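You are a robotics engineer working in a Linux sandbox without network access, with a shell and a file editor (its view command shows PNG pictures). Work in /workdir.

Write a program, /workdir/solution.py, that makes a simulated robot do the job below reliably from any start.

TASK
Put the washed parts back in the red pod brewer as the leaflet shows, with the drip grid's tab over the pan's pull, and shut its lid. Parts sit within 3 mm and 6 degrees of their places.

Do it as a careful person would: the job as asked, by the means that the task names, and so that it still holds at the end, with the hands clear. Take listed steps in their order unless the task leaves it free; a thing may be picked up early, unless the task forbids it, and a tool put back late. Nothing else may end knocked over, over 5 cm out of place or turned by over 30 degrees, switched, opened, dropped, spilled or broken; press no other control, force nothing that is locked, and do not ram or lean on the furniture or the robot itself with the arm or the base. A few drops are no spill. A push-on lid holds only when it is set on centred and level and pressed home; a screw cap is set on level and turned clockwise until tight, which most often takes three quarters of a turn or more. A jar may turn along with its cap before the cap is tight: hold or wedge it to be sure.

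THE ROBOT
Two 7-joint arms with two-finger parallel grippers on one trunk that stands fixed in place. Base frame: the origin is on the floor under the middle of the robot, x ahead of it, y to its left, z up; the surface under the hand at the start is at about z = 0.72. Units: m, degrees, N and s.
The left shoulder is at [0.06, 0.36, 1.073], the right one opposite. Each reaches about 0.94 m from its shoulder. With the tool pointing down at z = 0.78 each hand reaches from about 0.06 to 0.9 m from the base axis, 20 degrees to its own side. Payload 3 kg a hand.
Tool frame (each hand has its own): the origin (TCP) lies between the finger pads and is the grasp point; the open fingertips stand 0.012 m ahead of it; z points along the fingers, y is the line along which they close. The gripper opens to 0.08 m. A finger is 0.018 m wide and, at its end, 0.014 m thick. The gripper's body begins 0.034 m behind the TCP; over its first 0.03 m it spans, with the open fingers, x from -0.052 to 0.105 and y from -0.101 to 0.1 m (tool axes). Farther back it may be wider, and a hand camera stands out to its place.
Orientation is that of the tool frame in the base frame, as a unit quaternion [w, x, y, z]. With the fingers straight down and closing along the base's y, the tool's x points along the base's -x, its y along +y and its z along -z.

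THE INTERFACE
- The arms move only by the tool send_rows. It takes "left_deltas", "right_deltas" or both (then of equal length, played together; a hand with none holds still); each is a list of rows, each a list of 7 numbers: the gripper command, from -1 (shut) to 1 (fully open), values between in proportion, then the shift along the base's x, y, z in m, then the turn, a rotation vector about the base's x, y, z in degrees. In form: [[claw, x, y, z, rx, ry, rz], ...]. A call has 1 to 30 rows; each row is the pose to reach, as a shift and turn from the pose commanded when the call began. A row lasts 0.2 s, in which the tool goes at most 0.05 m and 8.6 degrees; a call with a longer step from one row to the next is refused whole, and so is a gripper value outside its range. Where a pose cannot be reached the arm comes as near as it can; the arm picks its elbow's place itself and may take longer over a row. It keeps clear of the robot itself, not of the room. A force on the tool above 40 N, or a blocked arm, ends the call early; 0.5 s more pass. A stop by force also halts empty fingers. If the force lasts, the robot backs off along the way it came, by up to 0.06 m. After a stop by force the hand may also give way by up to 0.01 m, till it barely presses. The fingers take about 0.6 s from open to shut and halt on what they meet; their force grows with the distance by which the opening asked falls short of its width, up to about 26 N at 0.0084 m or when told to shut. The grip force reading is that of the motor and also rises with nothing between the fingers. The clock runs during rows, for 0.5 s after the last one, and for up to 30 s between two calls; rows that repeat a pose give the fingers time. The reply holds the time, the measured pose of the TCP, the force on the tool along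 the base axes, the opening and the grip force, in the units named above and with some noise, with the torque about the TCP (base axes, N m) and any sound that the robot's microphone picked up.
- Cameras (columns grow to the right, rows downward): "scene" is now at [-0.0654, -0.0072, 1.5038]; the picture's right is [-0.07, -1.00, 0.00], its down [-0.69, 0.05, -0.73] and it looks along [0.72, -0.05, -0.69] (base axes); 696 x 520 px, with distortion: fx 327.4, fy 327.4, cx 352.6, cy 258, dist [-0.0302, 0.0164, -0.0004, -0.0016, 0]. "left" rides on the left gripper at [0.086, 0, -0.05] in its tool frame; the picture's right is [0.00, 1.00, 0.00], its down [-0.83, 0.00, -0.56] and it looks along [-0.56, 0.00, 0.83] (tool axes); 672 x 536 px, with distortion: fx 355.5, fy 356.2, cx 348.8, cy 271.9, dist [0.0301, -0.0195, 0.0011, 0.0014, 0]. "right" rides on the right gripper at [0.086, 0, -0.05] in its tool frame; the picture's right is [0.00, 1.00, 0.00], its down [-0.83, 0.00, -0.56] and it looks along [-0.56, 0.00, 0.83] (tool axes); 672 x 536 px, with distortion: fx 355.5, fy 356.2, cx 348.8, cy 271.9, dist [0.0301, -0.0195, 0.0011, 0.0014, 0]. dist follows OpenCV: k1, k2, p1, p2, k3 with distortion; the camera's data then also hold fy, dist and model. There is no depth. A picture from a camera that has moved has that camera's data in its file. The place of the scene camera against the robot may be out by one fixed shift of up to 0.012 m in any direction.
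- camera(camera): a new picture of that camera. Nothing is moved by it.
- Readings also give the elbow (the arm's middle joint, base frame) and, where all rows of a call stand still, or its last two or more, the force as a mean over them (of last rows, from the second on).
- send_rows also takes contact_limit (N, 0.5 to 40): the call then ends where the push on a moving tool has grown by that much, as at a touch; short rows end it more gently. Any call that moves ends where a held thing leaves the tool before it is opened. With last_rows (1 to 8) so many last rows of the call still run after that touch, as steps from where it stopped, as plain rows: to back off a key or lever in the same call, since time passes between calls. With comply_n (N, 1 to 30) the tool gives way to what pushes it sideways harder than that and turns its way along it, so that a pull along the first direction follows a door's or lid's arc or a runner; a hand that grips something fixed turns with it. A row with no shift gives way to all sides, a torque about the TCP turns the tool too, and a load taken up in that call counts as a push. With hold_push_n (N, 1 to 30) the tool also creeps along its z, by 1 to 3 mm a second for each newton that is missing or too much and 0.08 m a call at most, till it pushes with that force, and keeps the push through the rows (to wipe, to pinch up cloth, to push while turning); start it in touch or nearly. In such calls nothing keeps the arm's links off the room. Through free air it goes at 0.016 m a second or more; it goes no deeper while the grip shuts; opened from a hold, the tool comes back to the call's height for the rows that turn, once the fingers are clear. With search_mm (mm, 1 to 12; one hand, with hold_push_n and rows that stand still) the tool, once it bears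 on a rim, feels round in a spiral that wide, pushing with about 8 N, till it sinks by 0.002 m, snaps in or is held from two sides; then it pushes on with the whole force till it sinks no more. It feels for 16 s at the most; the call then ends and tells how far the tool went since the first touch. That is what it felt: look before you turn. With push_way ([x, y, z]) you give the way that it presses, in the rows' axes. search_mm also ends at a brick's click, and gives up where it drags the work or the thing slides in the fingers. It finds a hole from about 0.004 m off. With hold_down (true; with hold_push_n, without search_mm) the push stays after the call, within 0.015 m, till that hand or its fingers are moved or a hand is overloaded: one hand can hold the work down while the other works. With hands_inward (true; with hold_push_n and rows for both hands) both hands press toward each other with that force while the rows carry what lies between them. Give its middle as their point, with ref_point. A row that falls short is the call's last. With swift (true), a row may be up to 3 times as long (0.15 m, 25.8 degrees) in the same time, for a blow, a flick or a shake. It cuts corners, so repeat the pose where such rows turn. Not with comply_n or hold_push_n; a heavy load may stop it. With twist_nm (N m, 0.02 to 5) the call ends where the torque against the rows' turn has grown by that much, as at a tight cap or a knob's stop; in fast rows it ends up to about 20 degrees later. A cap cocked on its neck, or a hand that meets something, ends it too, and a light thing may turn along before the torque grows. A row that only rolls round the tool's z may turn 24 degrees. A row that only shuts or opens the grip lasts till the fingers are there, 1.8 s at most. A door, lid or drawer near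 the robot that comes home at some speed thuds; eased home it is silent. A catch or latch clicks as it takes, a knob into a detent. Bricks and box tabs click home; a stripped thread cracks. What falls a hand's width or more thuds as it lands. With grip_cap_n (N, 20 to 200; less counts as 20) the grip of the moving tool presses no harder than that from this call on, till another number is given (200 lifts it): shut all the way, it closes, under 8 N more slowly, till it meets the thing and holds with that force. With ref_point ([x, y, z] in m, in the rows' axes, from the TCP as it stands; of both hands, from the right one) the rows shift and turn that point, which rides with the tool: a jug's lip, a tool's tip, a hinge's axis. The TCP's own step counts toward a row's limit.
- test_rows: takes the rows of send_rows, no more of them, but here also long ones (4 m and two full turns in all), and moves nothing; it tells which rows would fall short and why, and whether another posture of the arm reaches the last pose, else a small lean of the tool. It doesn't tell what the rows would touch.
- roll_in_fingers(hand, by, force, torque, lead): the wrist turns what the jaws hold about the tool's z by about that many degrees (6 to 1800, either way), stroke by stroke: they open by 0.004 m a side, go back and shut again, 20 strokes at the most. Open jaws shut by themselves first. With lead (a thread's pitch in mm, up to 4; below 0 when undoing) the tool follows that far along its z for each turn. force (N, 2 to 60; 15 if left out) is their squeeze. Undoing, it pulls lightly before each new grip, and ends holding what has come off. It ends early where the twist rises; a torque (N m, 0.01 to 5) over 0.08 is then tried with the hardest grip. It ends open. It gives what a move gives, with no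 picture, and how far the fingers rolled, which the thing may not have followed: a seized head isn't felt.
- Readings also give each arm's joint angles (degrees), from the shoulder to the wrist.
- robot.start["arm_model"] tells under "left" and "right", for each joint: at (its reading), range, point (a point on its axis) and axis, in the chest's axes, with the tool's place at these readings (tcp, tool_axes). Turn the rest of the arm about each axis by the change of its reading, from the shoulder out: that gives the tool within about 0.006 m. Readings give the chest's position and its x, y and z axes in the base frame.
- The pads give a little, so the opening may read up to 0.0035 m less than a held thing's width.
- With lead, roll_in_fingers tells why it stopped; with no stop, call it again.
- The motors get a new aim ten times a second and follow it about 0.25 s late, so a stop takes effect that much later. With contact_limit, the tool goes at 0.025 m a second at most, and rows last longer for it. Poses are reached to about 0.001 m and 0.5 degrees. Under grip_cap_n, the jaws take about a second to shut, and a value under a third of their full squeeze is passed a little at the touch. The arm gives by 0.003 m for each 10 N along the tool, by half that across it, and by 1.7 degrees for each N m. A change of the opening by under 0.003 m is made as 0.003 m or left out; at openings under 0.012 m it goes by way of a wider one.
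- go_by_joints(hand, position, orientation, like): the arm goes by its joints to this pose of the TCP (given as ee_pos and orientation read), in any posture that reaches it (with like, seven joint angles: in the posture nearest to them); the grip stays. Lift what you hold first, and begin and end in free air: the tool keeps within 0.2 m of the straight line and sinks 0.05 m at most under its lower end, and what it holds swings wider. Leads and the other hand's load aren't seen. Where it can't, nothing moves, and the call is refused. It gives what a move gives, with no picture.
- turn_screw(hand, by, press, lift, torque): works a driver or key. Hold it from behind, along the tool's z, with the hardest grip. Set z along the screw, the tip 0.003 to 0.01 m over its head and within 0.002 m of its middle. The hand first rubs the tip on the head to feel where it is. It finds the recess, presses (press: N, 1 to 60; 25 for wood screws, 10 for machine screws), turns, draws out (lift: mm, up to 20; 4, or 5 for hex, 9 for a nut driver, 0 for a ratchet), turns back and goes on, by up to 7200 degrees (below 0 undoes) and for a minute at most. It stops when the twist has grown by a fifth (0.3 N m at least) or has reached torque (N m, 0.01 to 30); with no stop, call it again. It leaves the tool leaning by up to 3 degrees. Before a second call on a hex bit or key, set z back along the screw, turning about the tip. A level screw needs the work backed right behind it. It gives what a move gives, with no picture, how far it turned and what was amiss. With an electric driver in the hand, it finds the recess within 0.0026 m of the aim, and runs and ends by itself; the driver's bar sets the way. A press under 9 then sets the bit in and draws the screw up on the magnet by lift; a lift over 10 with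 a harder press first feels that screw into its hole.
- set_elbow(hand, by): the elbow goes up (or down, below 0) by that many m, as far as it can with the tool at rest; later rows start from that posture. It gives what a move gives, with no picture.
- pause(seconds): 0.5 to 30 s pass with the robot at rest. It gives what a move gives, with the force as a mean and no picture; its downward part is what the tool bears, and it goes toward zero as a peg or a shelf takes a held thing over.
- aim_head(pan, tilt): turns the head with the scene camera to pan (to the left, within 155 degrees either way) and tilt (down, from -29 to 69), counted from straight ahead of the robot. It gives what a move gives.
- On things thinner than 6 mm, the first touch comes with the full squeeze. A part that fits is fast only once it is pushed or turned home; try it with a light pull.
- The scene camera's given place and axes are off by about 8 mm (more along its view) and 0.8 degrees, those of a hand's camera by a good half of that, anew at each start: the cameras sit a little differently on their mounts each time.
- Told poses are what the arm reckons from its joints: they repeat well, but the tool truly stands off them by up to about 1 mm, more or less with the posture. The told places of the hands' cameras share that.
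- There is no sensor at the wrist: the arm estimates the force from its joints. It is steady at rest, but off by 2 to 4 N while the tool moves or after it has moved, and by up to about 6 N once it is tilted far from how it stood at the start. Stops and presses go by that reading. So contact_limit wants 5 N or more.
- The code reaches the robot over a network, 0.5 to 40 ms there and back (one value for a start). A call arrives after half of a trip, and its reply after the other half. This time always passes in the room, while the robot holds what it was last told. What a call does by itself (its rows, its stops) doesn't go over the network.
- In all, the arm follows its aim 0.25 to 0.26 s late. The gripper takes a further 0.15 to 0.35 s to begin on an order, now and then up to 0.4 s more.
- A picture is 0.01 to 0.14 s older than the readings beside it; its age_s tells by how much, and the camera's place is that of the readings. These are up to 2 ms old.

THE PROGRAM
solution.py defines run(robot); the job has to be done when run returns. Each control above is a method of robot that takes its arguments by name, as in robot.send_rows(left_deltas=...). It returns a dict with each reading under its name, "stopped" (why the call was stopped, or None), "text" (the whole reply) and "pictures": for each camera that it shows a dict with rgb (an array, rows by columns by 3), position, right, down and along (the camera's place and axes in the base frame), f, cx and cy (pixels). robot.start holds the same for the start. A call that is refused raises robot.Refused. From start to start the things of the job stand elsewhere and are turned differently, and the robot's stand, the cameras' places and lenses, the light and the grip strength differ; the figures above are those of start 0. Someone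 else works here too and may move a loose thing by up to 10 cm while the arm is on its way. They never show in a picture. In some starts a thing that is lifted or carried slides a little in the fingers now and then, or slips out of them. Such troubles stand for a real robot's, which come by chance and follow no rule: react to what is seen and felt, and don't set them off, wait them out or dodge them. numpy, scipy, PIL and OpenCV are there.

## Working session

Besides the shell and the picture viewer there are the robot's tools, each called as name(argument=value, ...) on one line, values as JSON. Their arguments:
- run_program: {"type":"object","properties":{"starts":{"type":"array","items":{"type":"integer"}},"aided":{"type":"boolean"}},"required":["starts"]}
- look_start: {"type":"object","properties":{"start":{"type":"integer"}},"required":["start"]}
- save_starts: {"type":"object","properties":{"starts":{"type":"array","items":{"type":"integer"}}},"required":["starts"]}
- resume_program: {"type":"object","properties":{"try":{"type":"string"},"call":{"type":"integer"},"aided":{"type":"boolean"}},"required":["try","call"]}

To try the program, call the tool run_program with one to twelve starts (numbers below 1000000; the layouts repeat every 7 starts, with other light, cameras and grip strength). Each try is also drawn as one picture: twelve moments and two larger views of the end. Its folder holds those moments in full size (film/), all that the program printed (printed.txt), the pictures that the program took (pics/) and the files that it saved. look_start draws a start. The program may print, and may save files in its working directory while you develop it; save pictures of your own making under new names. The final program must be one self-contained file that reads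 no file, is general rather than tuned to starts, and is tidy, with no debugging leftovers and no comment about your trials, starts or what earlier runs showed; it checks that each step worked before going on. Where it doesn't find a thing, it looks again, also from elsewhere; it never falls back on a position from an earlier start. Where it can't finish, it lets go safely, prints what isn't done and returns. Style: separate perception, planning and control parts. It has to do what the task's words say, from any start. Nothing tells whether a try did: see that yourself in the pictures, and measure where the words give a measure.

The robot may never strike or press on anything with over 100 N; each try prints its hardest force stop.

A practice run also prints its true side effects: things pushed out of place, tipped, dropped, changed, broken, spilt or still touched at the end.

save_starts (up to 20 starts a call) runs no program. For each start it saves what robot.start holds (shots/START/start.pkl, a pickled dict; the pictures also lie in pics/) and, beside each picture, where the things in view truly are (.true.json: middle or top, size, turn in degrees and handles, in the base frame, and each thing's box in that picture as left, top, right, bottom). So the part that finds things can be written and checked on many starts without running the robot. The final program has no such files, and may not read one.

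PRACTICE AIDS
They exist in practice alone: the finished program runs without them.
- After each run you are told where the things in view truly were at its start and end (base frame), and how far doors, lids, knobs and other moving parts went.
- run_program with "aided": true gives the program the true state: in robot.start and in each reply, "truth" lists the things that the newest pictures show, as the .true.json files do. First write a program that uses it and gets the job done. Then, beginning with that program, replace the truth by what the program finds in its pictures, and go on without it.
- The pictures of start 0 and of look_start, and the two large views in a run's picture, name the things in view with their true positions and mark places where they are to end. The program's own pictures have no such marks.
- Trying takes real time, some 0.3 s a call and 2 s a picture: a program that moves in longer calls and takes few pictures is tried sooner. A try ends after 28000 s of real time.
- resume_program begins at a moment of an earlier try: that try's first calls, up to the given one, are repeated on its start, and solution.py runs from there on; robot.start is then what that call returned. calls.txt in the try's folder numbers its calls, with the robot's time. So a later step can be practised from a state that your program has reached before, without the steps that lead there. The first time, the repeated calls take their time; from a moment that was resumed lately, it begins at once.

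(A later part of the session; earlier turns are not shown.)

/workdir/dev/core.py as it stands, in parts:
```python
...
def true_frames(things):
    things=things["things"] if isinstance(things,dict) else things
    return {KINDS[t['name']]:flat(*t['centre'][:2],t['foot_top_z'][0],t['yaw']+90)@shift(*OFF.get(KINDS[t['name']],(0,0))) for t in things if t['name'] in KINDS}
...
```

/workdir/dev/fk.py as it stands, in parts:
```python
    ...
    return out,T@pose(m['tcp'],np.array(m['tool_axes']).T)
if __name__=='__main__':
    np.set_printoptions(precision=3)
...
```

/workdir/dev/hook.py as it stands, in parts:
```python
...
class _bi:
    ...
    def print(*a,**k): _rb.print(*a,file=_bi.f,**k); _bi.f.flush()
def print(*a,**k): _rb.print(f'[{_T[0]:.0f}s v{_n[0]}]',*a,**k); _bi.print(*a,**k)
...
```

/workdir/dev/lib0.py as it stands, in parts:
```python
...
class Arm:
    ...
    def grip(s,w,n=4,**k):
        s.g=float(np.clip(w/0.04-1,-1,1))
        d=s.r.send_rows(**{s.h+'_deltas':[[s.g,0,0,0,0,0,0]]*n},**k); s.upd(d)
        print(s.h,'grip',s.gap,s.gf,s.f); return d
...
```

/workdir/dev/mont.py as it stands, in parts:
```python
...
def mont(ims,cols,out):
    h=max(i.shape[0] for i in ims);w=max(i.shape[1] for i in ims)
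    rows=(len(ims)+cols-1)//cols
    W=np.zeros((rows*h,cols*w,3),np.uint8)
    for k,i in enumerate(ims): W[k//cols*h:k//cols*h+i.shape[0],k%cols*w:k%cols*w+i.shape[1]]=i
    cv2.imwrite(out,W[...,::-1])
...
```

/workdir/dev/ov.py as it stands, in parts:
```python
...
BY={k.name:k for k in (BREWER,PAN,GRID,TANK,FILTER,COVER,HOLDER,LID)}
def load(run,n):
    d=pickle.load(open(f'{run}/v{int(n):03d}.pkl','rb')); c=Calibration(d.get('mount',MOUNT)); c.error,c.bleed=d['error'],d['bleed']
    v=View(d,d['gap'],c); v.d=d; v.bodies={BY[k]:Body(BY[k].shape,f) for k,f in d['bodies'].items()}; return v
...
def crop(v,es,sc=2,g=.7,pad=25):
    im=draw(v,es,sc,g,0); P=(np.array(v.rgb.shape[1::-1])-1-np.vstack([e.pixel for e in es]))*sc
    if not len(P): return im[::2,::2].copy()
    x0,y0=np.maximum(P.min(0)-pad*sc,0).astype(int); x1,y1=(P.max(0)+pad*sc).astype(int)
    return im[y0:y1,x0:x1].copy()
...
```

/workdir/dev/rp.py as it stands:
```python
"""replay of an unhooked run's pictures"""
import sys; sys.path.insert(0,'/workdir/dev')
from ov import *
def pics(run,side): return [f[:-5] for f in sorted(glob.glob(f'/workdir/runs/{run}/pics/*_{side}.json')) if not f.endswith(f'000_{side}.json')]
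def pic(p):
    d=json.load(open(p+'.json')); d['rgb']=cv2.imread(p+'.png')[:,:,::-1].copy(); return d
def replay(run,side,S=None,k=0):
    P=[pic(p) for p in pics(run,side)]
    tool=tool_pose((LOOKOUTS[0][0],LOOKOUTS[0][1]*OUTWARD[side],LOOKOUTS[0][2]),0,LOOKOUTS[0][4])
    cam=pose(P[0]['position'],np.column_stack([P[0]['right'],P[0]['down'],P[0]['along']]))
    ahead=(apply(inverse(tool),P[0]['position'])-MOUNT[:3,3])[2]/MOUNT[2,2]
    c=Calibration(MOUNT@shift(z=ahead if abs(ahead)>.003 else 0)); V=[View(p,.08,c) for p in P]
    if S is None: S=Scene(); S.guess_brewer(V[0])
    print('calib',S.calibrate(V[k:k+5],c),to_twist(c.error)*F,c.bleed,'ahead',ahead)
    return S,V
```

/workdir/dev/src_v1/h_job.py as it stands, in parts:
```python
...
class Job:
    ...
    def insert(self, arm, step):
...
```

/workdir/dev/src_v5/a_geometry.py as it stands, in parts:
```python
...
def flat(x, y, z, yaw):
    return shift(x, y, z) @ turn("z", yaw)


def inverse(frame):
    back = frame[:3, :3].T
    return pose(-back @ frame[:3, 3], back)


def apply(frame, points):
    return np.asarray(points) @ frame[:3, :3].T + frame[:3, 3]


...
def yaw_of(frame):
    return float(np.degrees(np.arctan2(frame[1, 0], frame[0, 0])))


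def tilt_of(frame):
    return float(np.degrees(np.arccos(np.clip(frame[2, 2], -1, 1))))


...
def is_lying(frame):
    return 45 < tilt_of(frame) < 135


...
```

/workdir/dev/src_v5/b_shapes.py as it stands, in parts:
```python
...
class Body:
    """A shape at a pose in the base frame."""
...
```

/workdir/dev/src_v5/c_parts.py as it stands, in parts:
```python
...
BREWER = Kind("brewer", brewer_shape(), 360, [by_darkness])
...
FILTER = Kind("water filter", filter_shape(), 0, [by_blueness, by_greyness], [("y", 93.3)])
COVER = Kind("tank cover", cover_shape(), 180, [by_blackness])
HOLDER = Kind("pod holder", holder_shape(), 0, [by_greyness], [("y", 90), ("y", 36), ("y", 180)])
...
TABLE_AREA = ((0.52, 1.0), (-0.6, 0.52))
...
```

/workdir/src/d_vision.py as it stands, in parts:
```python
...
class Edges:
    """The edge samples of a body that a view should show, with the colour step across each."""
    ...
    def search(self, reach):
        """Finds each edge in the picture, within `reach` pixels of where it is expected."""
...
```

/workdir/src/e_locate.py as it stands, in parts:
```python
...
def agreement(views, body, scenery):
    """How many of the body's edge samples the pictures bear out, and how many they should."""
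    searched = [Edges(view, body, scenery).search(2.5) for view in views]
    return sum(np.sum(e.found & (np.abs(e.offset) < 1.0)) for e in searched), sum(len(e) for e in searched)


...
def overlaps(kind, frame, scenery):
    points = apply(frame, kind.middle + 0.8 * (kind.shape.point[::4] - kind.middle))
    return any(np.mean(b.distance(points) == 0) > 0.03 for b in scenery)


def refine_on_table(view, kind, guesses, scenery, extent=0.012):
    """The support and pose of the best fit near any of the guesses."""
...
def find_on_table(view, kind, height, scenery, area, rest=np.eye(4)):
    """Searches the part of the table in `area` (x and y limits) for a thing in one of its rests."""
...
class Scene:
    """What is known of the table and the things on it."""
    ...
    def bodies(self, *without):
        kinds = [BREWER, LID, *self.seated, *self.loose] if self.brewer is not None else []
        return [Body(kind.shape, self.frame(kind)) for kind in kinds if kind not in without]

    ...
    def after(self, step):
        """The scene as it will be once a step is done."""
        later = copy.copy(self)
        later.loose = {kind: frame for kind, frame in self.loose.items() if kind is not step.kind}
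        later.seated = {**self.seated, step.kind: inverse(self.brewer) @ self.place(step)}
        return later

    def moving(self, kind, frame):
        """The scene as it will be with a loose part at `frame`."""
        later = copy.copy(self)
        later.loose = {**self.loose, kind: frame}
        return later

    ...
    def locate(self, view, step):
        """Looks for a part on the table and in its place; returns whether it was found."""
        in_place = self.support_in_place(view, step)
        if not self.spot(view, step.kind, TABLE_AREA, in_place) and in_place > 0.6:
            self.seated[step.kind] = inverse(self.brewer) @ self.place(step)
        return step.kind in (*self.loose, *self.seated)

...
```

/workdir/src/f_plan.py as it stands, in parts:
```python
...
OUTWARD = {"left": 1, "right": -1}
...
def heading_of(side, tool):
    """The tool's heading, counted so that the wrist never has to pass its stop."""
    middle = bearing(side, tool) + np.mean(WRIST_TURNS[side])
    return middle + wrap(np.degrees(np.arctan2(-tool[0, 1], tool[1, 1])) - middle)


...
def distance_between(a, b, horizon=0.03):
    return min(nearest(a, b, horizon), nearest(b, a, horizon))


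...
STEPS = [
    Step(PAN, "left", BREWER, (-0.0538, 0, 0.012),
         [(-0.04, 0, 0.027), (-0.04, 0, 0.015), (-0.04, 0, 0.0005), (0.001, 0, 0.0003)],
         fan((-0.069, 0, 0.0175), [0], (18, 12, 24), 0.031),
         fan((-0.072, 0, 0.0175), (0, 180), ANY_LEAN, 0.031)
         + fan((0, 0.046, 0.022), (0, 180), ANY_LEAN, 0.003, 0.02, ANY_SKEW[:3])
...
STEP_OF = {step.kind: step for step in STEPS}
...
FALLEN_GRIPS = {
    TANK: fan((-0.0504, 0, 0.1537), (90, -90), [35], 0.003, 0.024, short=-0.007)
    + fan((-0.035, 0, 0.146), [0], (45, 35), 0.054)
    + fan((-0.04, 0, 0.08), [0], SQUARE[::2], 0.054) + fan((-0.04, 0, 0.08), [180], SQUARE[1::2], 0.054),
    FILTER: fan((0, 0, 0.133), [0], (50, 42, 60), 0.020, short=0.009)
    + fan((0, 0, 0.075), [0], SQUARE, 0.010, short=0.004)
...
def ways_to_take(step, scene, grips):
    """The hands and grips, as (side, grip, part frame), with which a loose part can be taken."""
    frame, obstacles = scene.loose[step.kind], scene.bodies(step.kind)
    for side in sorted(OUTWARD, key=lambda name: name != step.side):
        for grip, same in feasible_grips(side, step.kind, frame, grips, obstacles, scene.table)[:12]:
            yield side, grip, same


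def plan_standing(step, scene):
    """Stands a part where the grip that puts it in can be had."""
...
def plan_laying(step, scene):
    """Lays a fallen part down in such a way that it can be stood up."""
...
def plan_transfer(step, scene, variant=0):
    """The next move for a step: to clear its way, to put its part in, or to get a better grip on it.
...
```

View /workdir/dev/m.png

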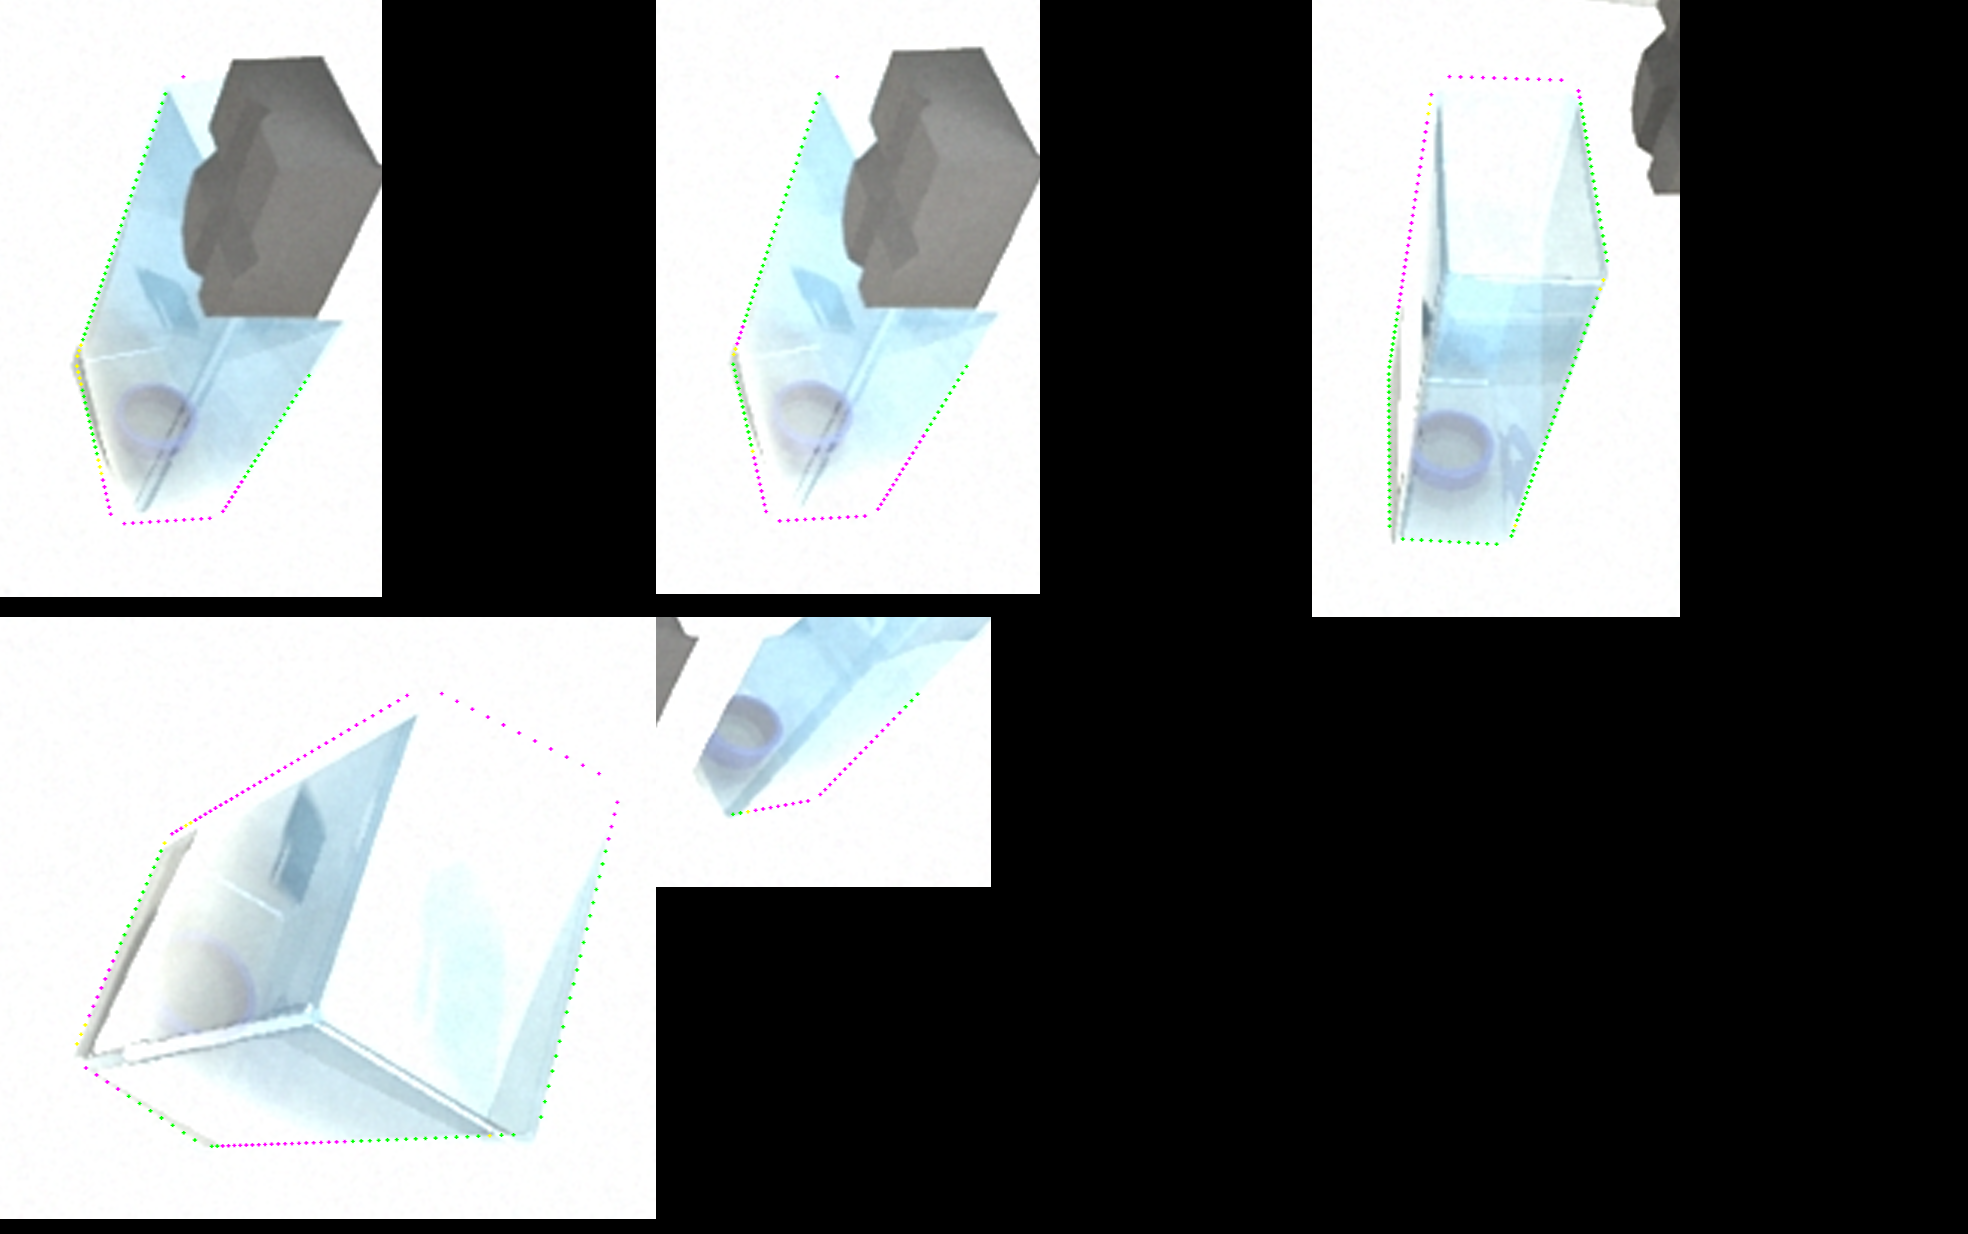

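```bash
cd /workdir && python3 - <<'E'
import cv2,numpy as np,glob
fs=sorted(glob.glob('runs/033_start1005/pics/*_right.png'))[1:10]
ims=[cv2.resize(cv2.imread(f)[::-1,::-1],None,fx=.6,fy=.6) for f in fs]
cv2.imwrite('dev/m2.png',np.vstack([np.hstack(ims[i:i+3]) for i in (0,3,6)]))
E
```

```text
(no output)
```

View /workdir/dev/m2.png

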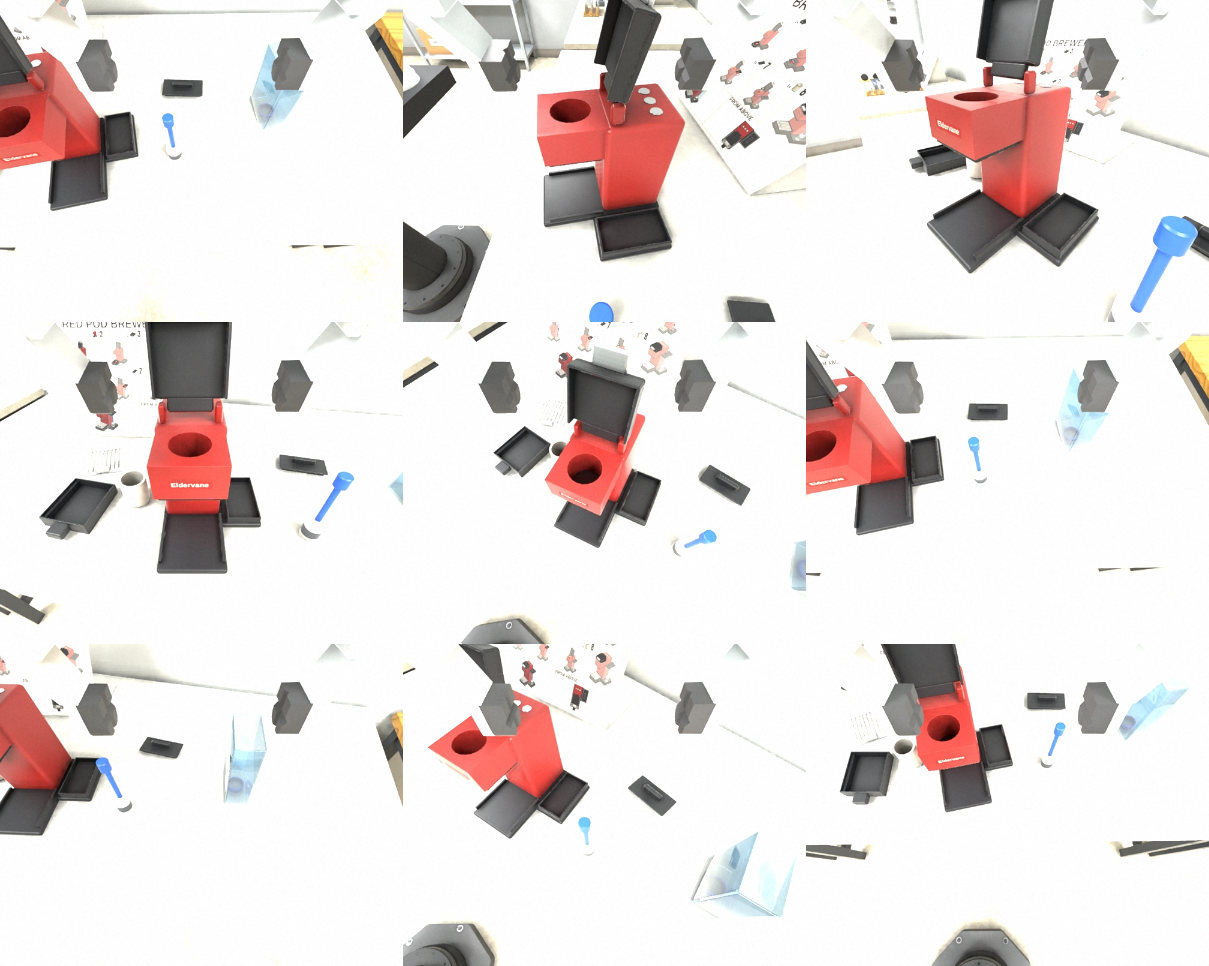

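```bash
cd /workdir && python3 - <<'E'
import cv2,numpy as np,glob,re
seen={}
for d in sorted(glob.glob('runs/*_start*'))+sorted(glob.glob('shots/*')):
    n=int(re.findall(r'(\d+)$',d)[0])
    for side in ('left','right','scene'):
        fs=sorted(glob.glob(f'{d}/pics/*_{side}.png'))
        if not fs: continue
        f=fs[0]
        if not f.split('/')[-1].startswith('000'): continue
        im=cv2.imread(f)
        g=im.min(axis=2)
        second=None
        if len(fs)>1:
            second=np.percentile(cv2.imread(fs[1]).min(axis=2),70)
        old=seen.setdefault(n,{}).get(side)
        if old is None or second is not None: seen[n][side]=(np.percentile(g,70),(g>=250).mean(),second)
for side in ('left','right','scene'):
    v=sorted((round(s[side][0]),round(s[side][1],2),s[side][2],n) for n,s in seen.items() if side in s)
    print(side,len(v)); print('  low',v[:8]); print('  high',v[-12:]); print('  pct',np.percentile([x[0] for x in v],[5,25,50,75,95]))
E
```

```text
Traceback (most recent call last):
  File "<stdin>", line 18, in <module>
TypeError: '>' not supported between instances of 'float' and 'NoneType'
```

```bash
cd /workdir && cat > dev/expo.py <<'E'
import cv2,numpy as np,glob,re
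seen={}
for d in sorted(glob.glob('/workdir/runs/*_start*'))+sorted(glob.glob('/workdir/shots/*')):
    n=int(re.findall(r'(\d+)$',d)[0])
    for side in ('left','right','scene'):
        fs=sorted(glob.glob(f'{d}/pics/*_{side}.png'))
        if not fs: continue
        f=fs[0]
        if not f.split('/')[-1].startswith('000'): continue
        g=cv2.imread(f).min(axis=2); second=-1
        if len(fs)>1: second=np.percentile(cv2.imread(fs[1]).min(axis=2),70)
        old=seen.setdefault(n,{}).get(side)
        if old is None or second>0: seen[n][side]=(np.percentile(g,70),(g>=250).mean(),second)
for side in ('left','right','scene'):
    v=sorted((round(s[side][0]),round(float(s[side][1]),2),int(s[side][2]),n) for n,s in seen.items() if side in s)
    print(side,len(v)); print('  low',v[:8]); print('  high',v[-12:]); print('  pct',np.percentile([x[0] for x in v],[5,25,50,75,95]))
E
python3 dev/expo.py
```

```text
left 97
  low [(143, 0.0, 165, 35), (146, 0.0, 148, 44), (146, 0.0, 163, 10), (149, 0.0, 147, 54), (152, 0.0, 158, 33), (153, 0.0, 174, 47), (154, 0.0, 180, 1011), (155, 0.0, 152, 9)]
  high [(202, 0.0, -1, 456789), (203, 0.0, 198, 31), (203, 0.0, 199, 45), (203, 0.0, 204, 70), (203, 0.0, 206, 58), (205, 0.0, 199, 6), (206, 0.0, 197, 5), (208, 0.0, 190, 11), (214, 0.01, 201, 67), (224, 0.02, 204, 2), (234, 0.11, 218, 1012), (245, 0.24, 219, 1005)]
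  pct [152.8 173.  181.  192.  206.4]
right 97
  low [(137, 0.0, 144, 8), (141, 0.0, 144, 15), (142, 0.0, 150, 39), (143, 0.0, 151, 62), (145, 0.0, 137, 1002), (145, 0.0, 152, 33), (146, 0.0, -1, 834567), (146, 0.0, 141, 44)]
  high [(185, 0.0, 176, 0), (190, 0.0, 181, 52), (191, 0.0, -1, 234567), (193, 0.0, 187, 1006), (196, 0.0, 169, 14), (196, 0.0, 183, 51), (198, 0.0, 197, 30), (199, 0.0, 212, 6), (202, 0.0, 182, 1003), (203, 0.0, -1, 612345), (207, 0.0, 190, 58), (255, 0.77, 255, 1005)]
  pct [145.  158.  168.  176.  198.2]
scene 97
  low [(146, 0.0, -1, 44), (148, 0.0, -1, 9), (149, 0.0, -1, 23), (150, 0.0, -1, 31), (151, 0.0, -1, 8), (151, 0.0, -1, 1011), (152, 0.0, -1, 900003), (154, 0.0, -1, 1009)]
  high [(186, 0.0, -1, 72), (188, 0.0, -1, 39), (188, 0.01, -1, 58), (190, 0.01, -1, 62), (191, 0.0, -1, 5), (191, 0.01, -1, 56), (192, 0.02, -1, 6), (193, 0.01, -1, 70), (193, 0.02, -1, 2), (194, 0.01, -1, 18), (202, 0.01, -1, 16), (241, 0.24, -1, 20)]
  pct [151.  163.  171.  179.  192.2]
```

```bash
cd /workdir && python3 - <<'E'
import cv2,numpy as np,glob
fs=sorted(glob.glob('runs/033_start1006/pics/*_left.png'))[-3:-1]+sorted(glob.glob('runs/033_start1011/pics/*_right.png'))[-3:-1]
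print(fs)
ims=[cv2.imread(f)[::-1,::-1] for f in fs]
cv2.imwrite('dev/m2.png',np.vstack([np.hstack(ims[i:i+2]) for i in (0,2)]))
E
```

```text
['runs/033_start1006/pics/333_left.png', 'runs/033_start1006/pics/337_left.png', 'runs/033_start1011/pics/178_right.png', 'runs/033_start1011/pics/182_right.png']
```

View /workdir/dev/m2.png

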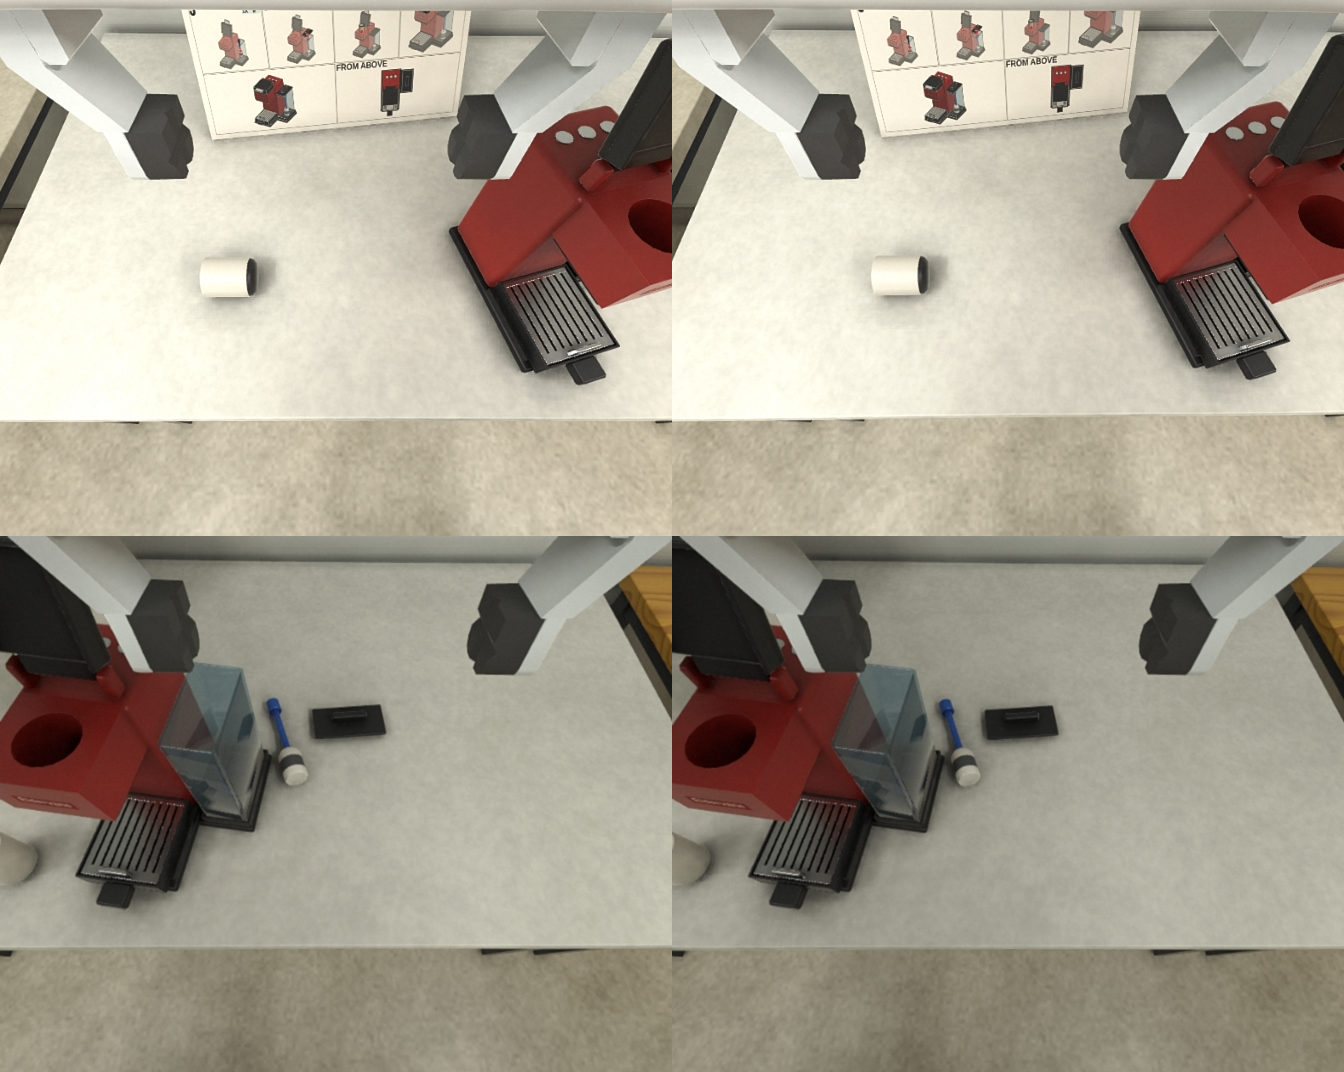

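```bash
cd /workdir/dev && cat > t31.py <<'E'
from rp import *
def show(r): return r and (r.kind.name,r.side,r.grip.width,r.grip.skew,round(heading_of(r.side,r.tool)),round(180-tilt_of(r.tool)),None if r.stop is None else (r.stop[:3,3].round(3),round(yaw_of(r.stop)),round(tilt_of(r.stop))))
S,V=replay('033_start1006','left')
for st in STEPS[:5]: S=S.after(st)
print(S.locate(V[-2],STEP_OF[HOLDER]),S.loose[HOLDER]); A=S
S,V=replay('033_start1011','right')
for st in STEPS[:3]: S=S.after(st)
for k in (FILTER,COVER): print(S.locate(V[-2],STEP_OF[k]),S.loose[k])
S.loose[HOLDER]=flat(.621,.108,.72,0)
pickle.dump([(s.brewer,{k.name:f for k,f in s.loose.items()},{k.name:f for k,f in s.seated.items()}) for s in (A,S)],open('cases31.pkl','wb'))
st=STEP_OF[HOLDER]; S=A
print([(s,round(heading_of(s,f@g.tool)),round(180-tilt_of(f@g.tool)),FALLEN_GRIPS[HOLDER].index(g)) for s,g,f in ways_to_take(st,S,FALLEN_GRIPS[HOLDER])])
print(show(plan_standing(st,S)),show(plan_laying(st,S)))
E
python3 t31.py
```

```text
calib True [ 0.07  5.33 -9.38 -0.63 -0.27  0.1 ] 0.15058065655415773 ahead 0.00033169932795427617
True [[ 0.   -0.99 -0.11  1.01]
 [-0.   -0.11  0.99  0.23]
 [-1.   -0.   -0.    0.75]
 [ 0.    0.    0.    1.  ]]
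calib True [ 3.83 -4.35 -4.03 -0.38 -0.37 -0.27] 0.2519391523127058 ahead -0.0006547959963128907
True [[-0.06 -0.29  0.96  0.74]
 [-0.02  0.96  0.29 -0.23]
 [-1.   -0.   -0.06  0.74]
 [ 0.    0.    0.    1.  ]]
True [[ 0.09  1.   -0.    0.84]
 [-1.    0.09 -0.   -0.3 ]
 [-0.    0.    1.    0.72]
 [ 0.    0.    0.    1.  ]]
[]
None None
```

```bash
cd /workdir/dev && cat > t32.py <<'E'
from rp import *
S,V=replay('033_start1006','left')
for st in STEPS[:5]: S=S.after(st)
ims=[]
for v in V[-3:]:
    for rest in HOLDER.rests:
        q,f=find_on_table(v,HOLDER,S.table,S.bodies(),TABLE_AREA,rest); print(round(q,2),f[:3,3],round(tilt_of(f)))
        if is_lying(f): ims.append(crop(v,[Edges(v,Body(HOLDER.shape,f),S.bodies()).search(2.5)],5,1))
    g=flat(.694,.375,.72,90)@HOLDER.rests[1]
    q,f=refine_on_table(v,HOLDER,[g],S.bodies()); print('true',q,f[:3,3],agreement([v],Body(HOLDER.shape,f),S.bodies()))
    ims.append(crop(v,[Edges(v,Body(HOLDER.shape,f),S.bodies()).search(2.5)],5,1))
mont(ims,2,'m.png')
E
python3 t32.py; grep -h -o "leaflet middle [^;]*" ../runs/*/printed.txt ../runs/*/*.txt 2>/dev/null | sort | uniq -c; grep -l leaflet ../shots/*/pics/*.true.json | head -3; python3 - <<'E'
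import json,glob
for n in range(7):
    for f in glob.glob(f'/workdir/shots/{n}/pics/*.true.json'):
        t=json.load(open(f)); t=t['things'] if isinstance(t,dict) else t
        for x in t:
            if 'leaflet' in x['name']: print(n,x)
E
```

```text
calib True [ 0.07  5.33 -9.38 -0.63 -0.27  0.1 ] 0.15058065655415773 ahead 0.00033169932795427617
0.36 [1.   0.33 0.72] 0
0.67 [1.01 0.23 0.75] 90
0.61 [0.98 0.17 0.73] 36
0.46 [1.01 0.34 0.78] 180
true 0.6224489795918368 [0.69 0.34 0.75] (np.int64(122), 196)
0.38 [1.01 0.34 0.72] 0
0.64 [1.01 0.23 0.75] 90
0.63 [0.96 0.27 0.73] 36
0.46 [1.01 0.34 0.78] 180
true 0.5816326530612245 [0.69 0.34 0.75] (np.int64(114), 196)
0.39 [1.01 0.34 0.72] 0
0.66 [1.01 0.23 0.75] 90
0.62 [0.95 0.32 0.73] 36
0.45 [1.01 0.34 0.78] 180
true 0.6428571428571429 [0.69 0.34 0.75] (np.int64(126), 196)
```

View /workdir/dev/m.png

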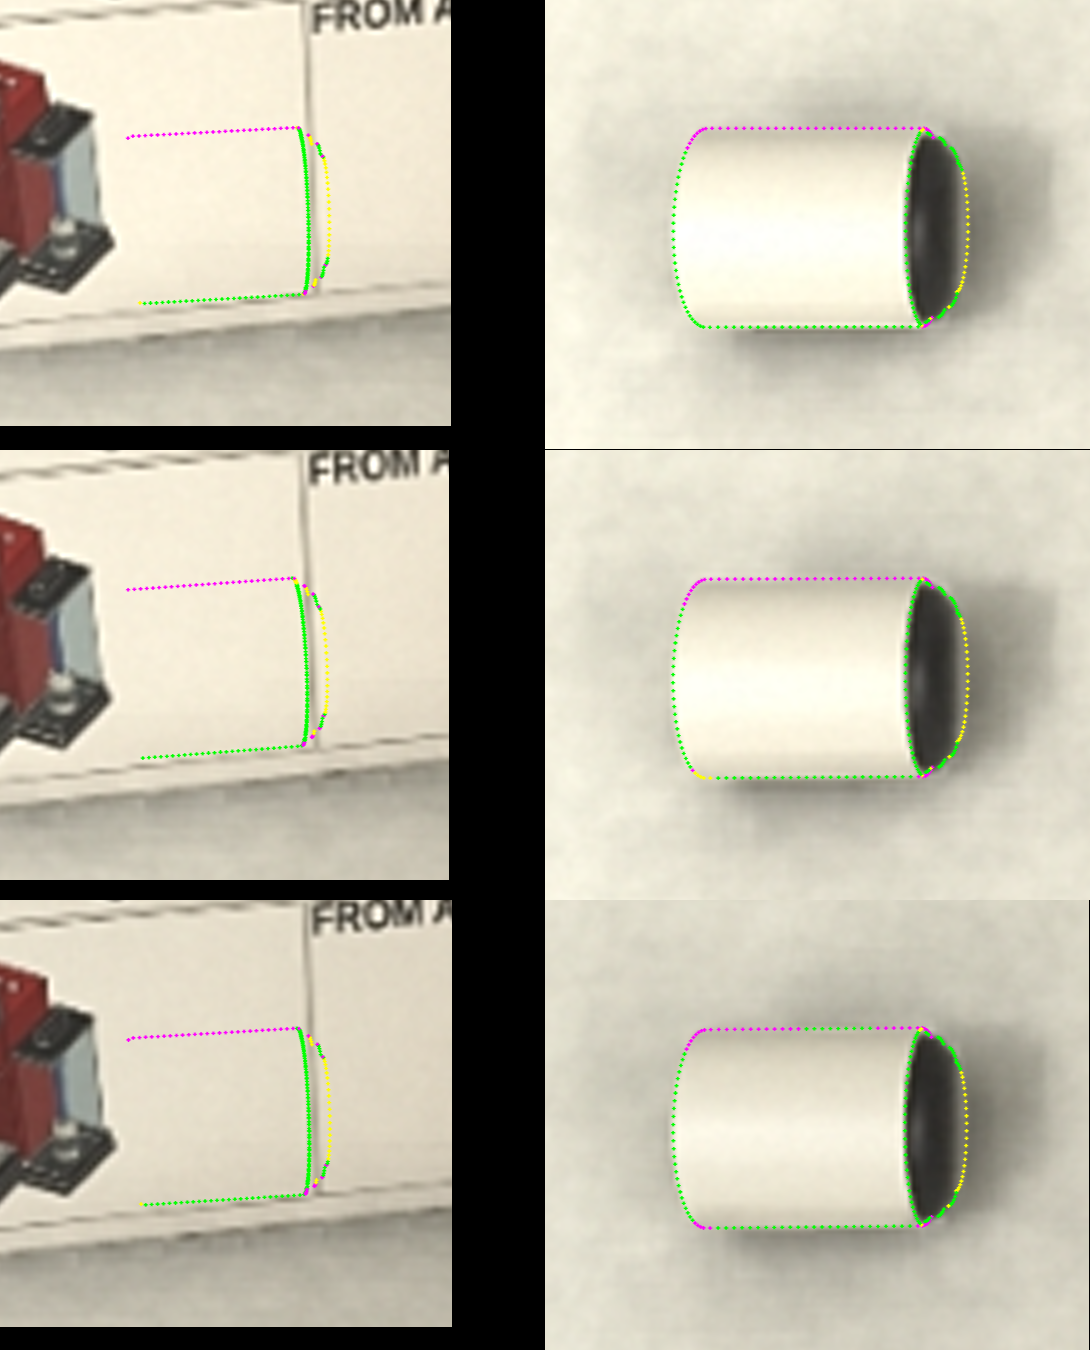

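```bash
cd /workdir && ls runs | sed 's/_start.*//' | sort | uniq -c | tr '\n' ' '; echo; python3 - <<'E'
import glob,re
for f in sorted(glob.glob('runs/*/log.txt')):
    L=open(f).read().split('\n'); last={}
    for i,l in enumerate(L):
        m=re.match(r'PLAN (.*?) at \((.*?)\) yaw (\S+) tilt (\d+)',l)
        if m:
            k=m.group(1)
            if k in last and last[k][1]: print(f.split('/')[1],k,'from',last[k][0],'to',m.group(2)[:14],m.group(3),m.group(4),'None' if l.split(':')[1].strip().startswith('None') else '')
            last[k]=[m.group(2)[:14],False]
        m=re.search(r'the (.*?) slipped out',l)
        if m and m.group(1) in last: last[m.group(1)][1]=True
E
```

```text
      1 002       1 003       1 004       2 005       1 006       1 007       1 008       1 009       1 010       1 011       1 012       1 013       1 014       1 015       1 016       4 017      12 018       1 020       1 021      12 022      12 023       4 024       1 025      12 026      12 027       1 028       1 029       3 031      12 032      12 033 
022_start15 water filter from 0.6252,-0.2412 to 0.6248,-0.2416 0.1 0 
022_start26 water filter from 0.6655,-0.2817 to 0.6646,-0.2791 0.1 0 
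022_start28 drip grid from 0.8538,0.1721, to 0.8370,0.1865, 1.2 0 
022_start28 water filter from 0.6275,-0.2158 to 0.6552,-0.1955 -0.2 0 
023_start34 drip grid from 0.8266,0.3203, to 0.8279,0.3210, -4.3 0 
023_start35 tank cover from 0.7823,-0.2469 to 0.7826,-0.2461 -73.5 0 
023_start39 drip pan from 0.6918,0.2235, to 0.6908,0.2247, -0.5 0 
023_start39 drip pan from 0.6908,0.2247, to 0.6449,0.2096, 2.1 0 
023_start39 tank cover from 0.9144,-0.2284 to 0.8794,-0.2423 26.5 0 
023_start39 pod holder from 0.7336,0.1219, to 0.7057,-0.1010 13.6 90 None
024_start32 drip pan from 0.6927,0.2217, to 0.6856,0.2234, -3.1 0 
024_start32 tank cover from 0.7052,-0.3020 to 0.7323,-0.1933 0.2 0 
024_start32 pod holder from 0.7340,0.1197, to 0.7299,0.1856, -0.2 0 
024_start40 tank cover from 0.7733,-0.2826 to 0.7642,-0.2763 69.2 0 
025_start40 pod holder from 0.7957,0.4152, to 0.7245,0.1769, -0.2 0 
026_start42 drip pan from 0.6464,0.2180, to 0.6427,0.2176, -2.5 0 
026_start44 tank cover from 0.7584,-0.2704 to 0.7434,-0.2895 74.4 0 
026_start46 tank cover from 0.7054,-0.2905 to 0.7281,-0.2073 0.2 0 
026_start46 pod holder from 0.7322,0.1218, to 0.7327,0.1214, -0.4 0 
026_start48 tank cover from 0.8422,-0.2898 to 0.8399,-0.2883 79.1 0 
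026_start48 tank cover from 0.8399,-0.2883 to 0.8394,-0.2888 79.5 0 
026_start48 pod holder from 0.6997,0.1152, to 0.5599,0.1628, 67.5 90 
026_start48 pod holder from 0.5999,0.2185, to 0.7404,0.2609, 172.0 90 
026_start48 pod holder from 0.7404,0.2609, to 0.6747,0.2262, 107.2 90 
026_start49 drip grid from 0.7019,0.2917, to 0.6822,0.2757, 2.8 0 
026_start49 water filter from 0.6251,-0.2155 to 0.6279,-0.2132 -0.8 0 
026_start49 water filter from 0.6279,-0.2132 to 0.6559,-0.1850 -0.5 0 
027_start53 tank cover from 0.9128,-0.2289 to 0.9138,-0.2268 38.7 0 
027_start53 pod holder from 0.7329,0.1213, to 0.7578,0.2263, 179.5 180 
027_start54 drip grid from 0.6943,0.2937, to 0.6865,0.2638, 0.6 0 
027_start54 drip grid from 0.6865,0.2638, to 0.6847,0.2639, 0.7 0 
027_start54 pod holder from 0.6318,0.1277, to 0.6545,0.1651, -0.2 0 
027_start56 drip pan from 0.6464,0.2180, to 0.6330,0.2097, 2.2 0 
027_start59 drip grid from 0.8946,0.2800, to 0.8786,0.2805, 1.9 0 
027_start59 water filter from 0.6647,-0.3263 to 0.6953,-0.2388 -0.1 0 
027_start63 drip pan from 0.6454,0.2177, to 0.6449,0.2175, -1.4 0 
027_start63 water filter from 0.6250,-0.2156 to 0.6521,-0.1877 -0.3 0 
027_start64 pod holder from 0.8130,0.3897, to 0.7901,0.5346, -91.8 90 
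028_start53 pod holder from 0.7578,0.2269, to 0.6158,0.2056, 0.1 0 
032_start66 tank cover from 0.8383,-0.3003 to 0.8242,-0.3087 79.0 0 
032_start66 pod holder from 0.6218,0.1074, to 0.6187,0.2728, 179.4 180 
032_start67 tank cover from 0.7073,-0.3038 to 0.7331,-0.1978 -1.9 0 
032_start67 pod holder from 0.7323,0.1218, to 0.8643,0.3318, -28.0 90 
032_start68 pod holder from 0.6325,0.1314, to 0.6518,0.1133, -64.6 90 
032_start70 drip grid from 0.8542,0.1731, to 0.8517,0.1735, 0.4 0 
032_start74 tank cover from 0.9135,-0.2289 to 0.8409,-0.2545 26.5 0 
```

```bash
cd /workdir/dev && cat > mc.py <<'E'
"""python3 mc.py KIND rest N [seed]: planner coverage for a part that has landed anywhere"""
import os; os.environ['OMP_NUM_THREADS']='1'; os.environ['OPENBLAS_NUM_THREADS']='1'
import sys; sys.path.insert(0,'/workdir/dev')
from ov import *
from multiprocessing import Pool
def layout(n):
    T={}
    for f in glob.glob(f'/workdir/shots/{n}/pics/*.true.json'): T.update(true_frames(json.load(open(f))))
    S=Scene(); S.brewer=T.pop(BREWER); S.loose=T; return S
def show(r): return r and (r.kind.name[-6:],r.side[0],r.grip.width,r.grip.skew,round(heading_of(r.side,r.tool)),round(180-tilt_of(r.tool)),None if r.stop is None else round(tilt_of(r.stop)))
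def case(kind,rest,seed):
    rng=np.random.default_rng(seed); S=layout(seed%7); st=STEP_OF[kind]
    for s in STEPS[:STEPS.index(st)]: S=S.after(s)
    near=rng.random()<.6
    while True:
        x,y=rng.uniform(.57,.9),S.brewer[1,3]+OUTWARD[st.side]*rng.uniform(0,.45)
        f=flat(x,y,.72,rng.uniform(-180,180))@kind.rests[rest]; b=Body(kind.shape,f)
        d=[distance_between(b,o,.06) for o in S.bodies(kind)]
        if min(d)>.001 and not overlaps(kind,f,S.bodies(kind)) and (not near or d[0]<.05): break
    S.loose[kind]=f; return S,st,d[0]
def job(a):
    kind=BY[a[0]]; S,st,d=case(kind,a[1],a[2]); f=S.loose[kind]; t=time.time(); seq=[]
    for i in range(6):
        r=plan_transfer(st,S); seq.append(show(r))
        if r is None or r.stop is None: break
        S=S.moving(r.kind,r.stop)
    c=apply(f,kind.middle); rel=apply(inverse(S.brewer),c)
    return a[2],r is not None and r.stop is None,c[:2].round(3).tolist(),rel[:2].round(3).tolist(),round(yaw_of(inverse(S.brewer)@f@inverse(kind.rests[a[1]]))),round(d,3),seq,round(time.time()-t,1)
if __name__=='__main__':
    k=[n for n in BY if sys.argv[1] in n][0]; N=int(sys.argv[3]); s0=int(sys.argv[4]) if len(sys.argv)>4 else 0
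    with Pool(2) as p: R=p.map(job,[(k,int(sys.argv[2]),s0+i) for i in range(N)],1)
    print(k,'rest',sys.argv[2],'ok',sum(r[1] for r in R),'of',N,'max time',max(r[-1] for r in R),'moves',np.bincount([len(r[6]) for r in R if r[1]]))
    for r in R:
        if not r[1] or os.environ.get('ALL'): print('  ',*r)
E
time python3 mc.py filter 1 60; time python3 mc.py holder 1 50
```

```text
water filter rest 1 ok 31 of 60 max time 13.7 moves [ 0  0  8 22  1]
   3 False [0.668, -0.19] [-0.012, -0.144] 149 0.006 [None] 3.6
   7 False [0.866, -0.356] [0.067, -0.379] -114 0.06 [None] 3.4
   8 False [0.896, -0.134] [0.178, -0.125] 110 0.04 [None] 3.5
   12 False [0.882, -0.092] [0.158, -0.134] -131 0.043 [None] 3.4
   15 False [0.839, -0.145] [0.123, -0.143] -158 0.018 [None] 3.3
   16 False [0.852, -0.057] [0.166, 0.015] 121 0.022 [None] 3.5
   19 False [0.876, -0.13] [0.14, -0.168] -174 0.036 [None] 3.2
   20 False [0.838, -0.034] [0.156, -0.056] -80 0.024 [None] 3.2
   24 False [0.806, -0.215] [0.128, -0.151] -152 0.029 [None] 3.5
   25 False [0.57, -0.1] [-0.154, -0.067] -60 0.043 [None] 4.5
   26 False [0.737, -0.16] [-0.001, -0.16] 150 0.014 [None] 3.3
   29 False [0.646, -0.111] [-0.072, -0.129] -37 0.024 [None] 3.4
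   34 False [0.858, -0.141] [0.14, -0.164] 35 0.042 [None] 3.2
   36 False [0.859, -0.101] [0.138, -0.097] -123 0.008 [None] 3.2
   37 False [0.85, -0.351] [0.225, -0.274] -80 0.06 [None] 3.4
   38 False [0.878, -0.066] [0.178, 0.007] 129 0.021 [None] 3.2
   41 False [0.85, -0.189] [0.117, -0.207] -15 0.045 [None] 2.8
   43 False [0.885, -0.392] [0.195, -0.383] -74 0.06 [None] 2.9
   44 False [0.869, -0.129] [0.198, -0.053] -176 0.019 [None] 3.0
   45 False [0.766, -0.232] [0.091, -0.173] 70 0.001 [None] 3.2
   47 False [0.889, -0.151] [0.148, -0.192] -124 0.06 [None] 3.1
   48 False [0.653, -0.189] [-0.07, -0.142] 144 0.026 [None] 3.4
   49 False [0.576, -0.071] [-0.14, -0.028] 89 0.02 [None] 3.4
   51 False [0.829, -0.134] [0.16, -0.066] 122 0.008 [None] 3.3
   53 False [0.836, -0.171] [0.092, -0.191] -163 0.044 [None] 4.1
   54 False [0.89, -0.015] [0.186, -0.062] 177 0.009 [None] 3.3
   55 False [0.857, -0.13] [0.143, -0.153] -116 0.044 [None] 3.3
   58 False [0.849, -0.1] [0.172, -0.028] -58 0.016 [None] 3.3
   59 False [0.891, -0.095] [0.196, -0.02] 164 0.018 [None] 3.2
pod holder rest 1 ok 43 of 50 max time 4.7 moves [ 0  0 12 31]
   1 False [0.884, 0.075] [0.144, 0.08] 168 0.01 [None] 1.9
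   16 False [0.852, -0.017] [0.158, 0.054] 121 0.021 [None] 1.9
   30 False [0.861, 0.033] [0.157, 0.105] 47 0.039 [None] 1.9
   35 False [0.838, 0.066] [0.149, 0.036] 157 0.007 [None] 2.0
   36 False [0.859, 0.121] [0.115, 0.123] -123 0.031 [None] 2.0
   38 False [0.878, -0.031] [0.174, 0.042] 129 0.031 [None] 2.0
   41 False [0.823, 0.025] [0.161, 0.004] 99 0.028 [None] 2.0
real	2m7.722s
user	4m9.556s
sys	0m0.233s

real	1m9.492s
user	2m17.046s
sys	0m0.085s
```

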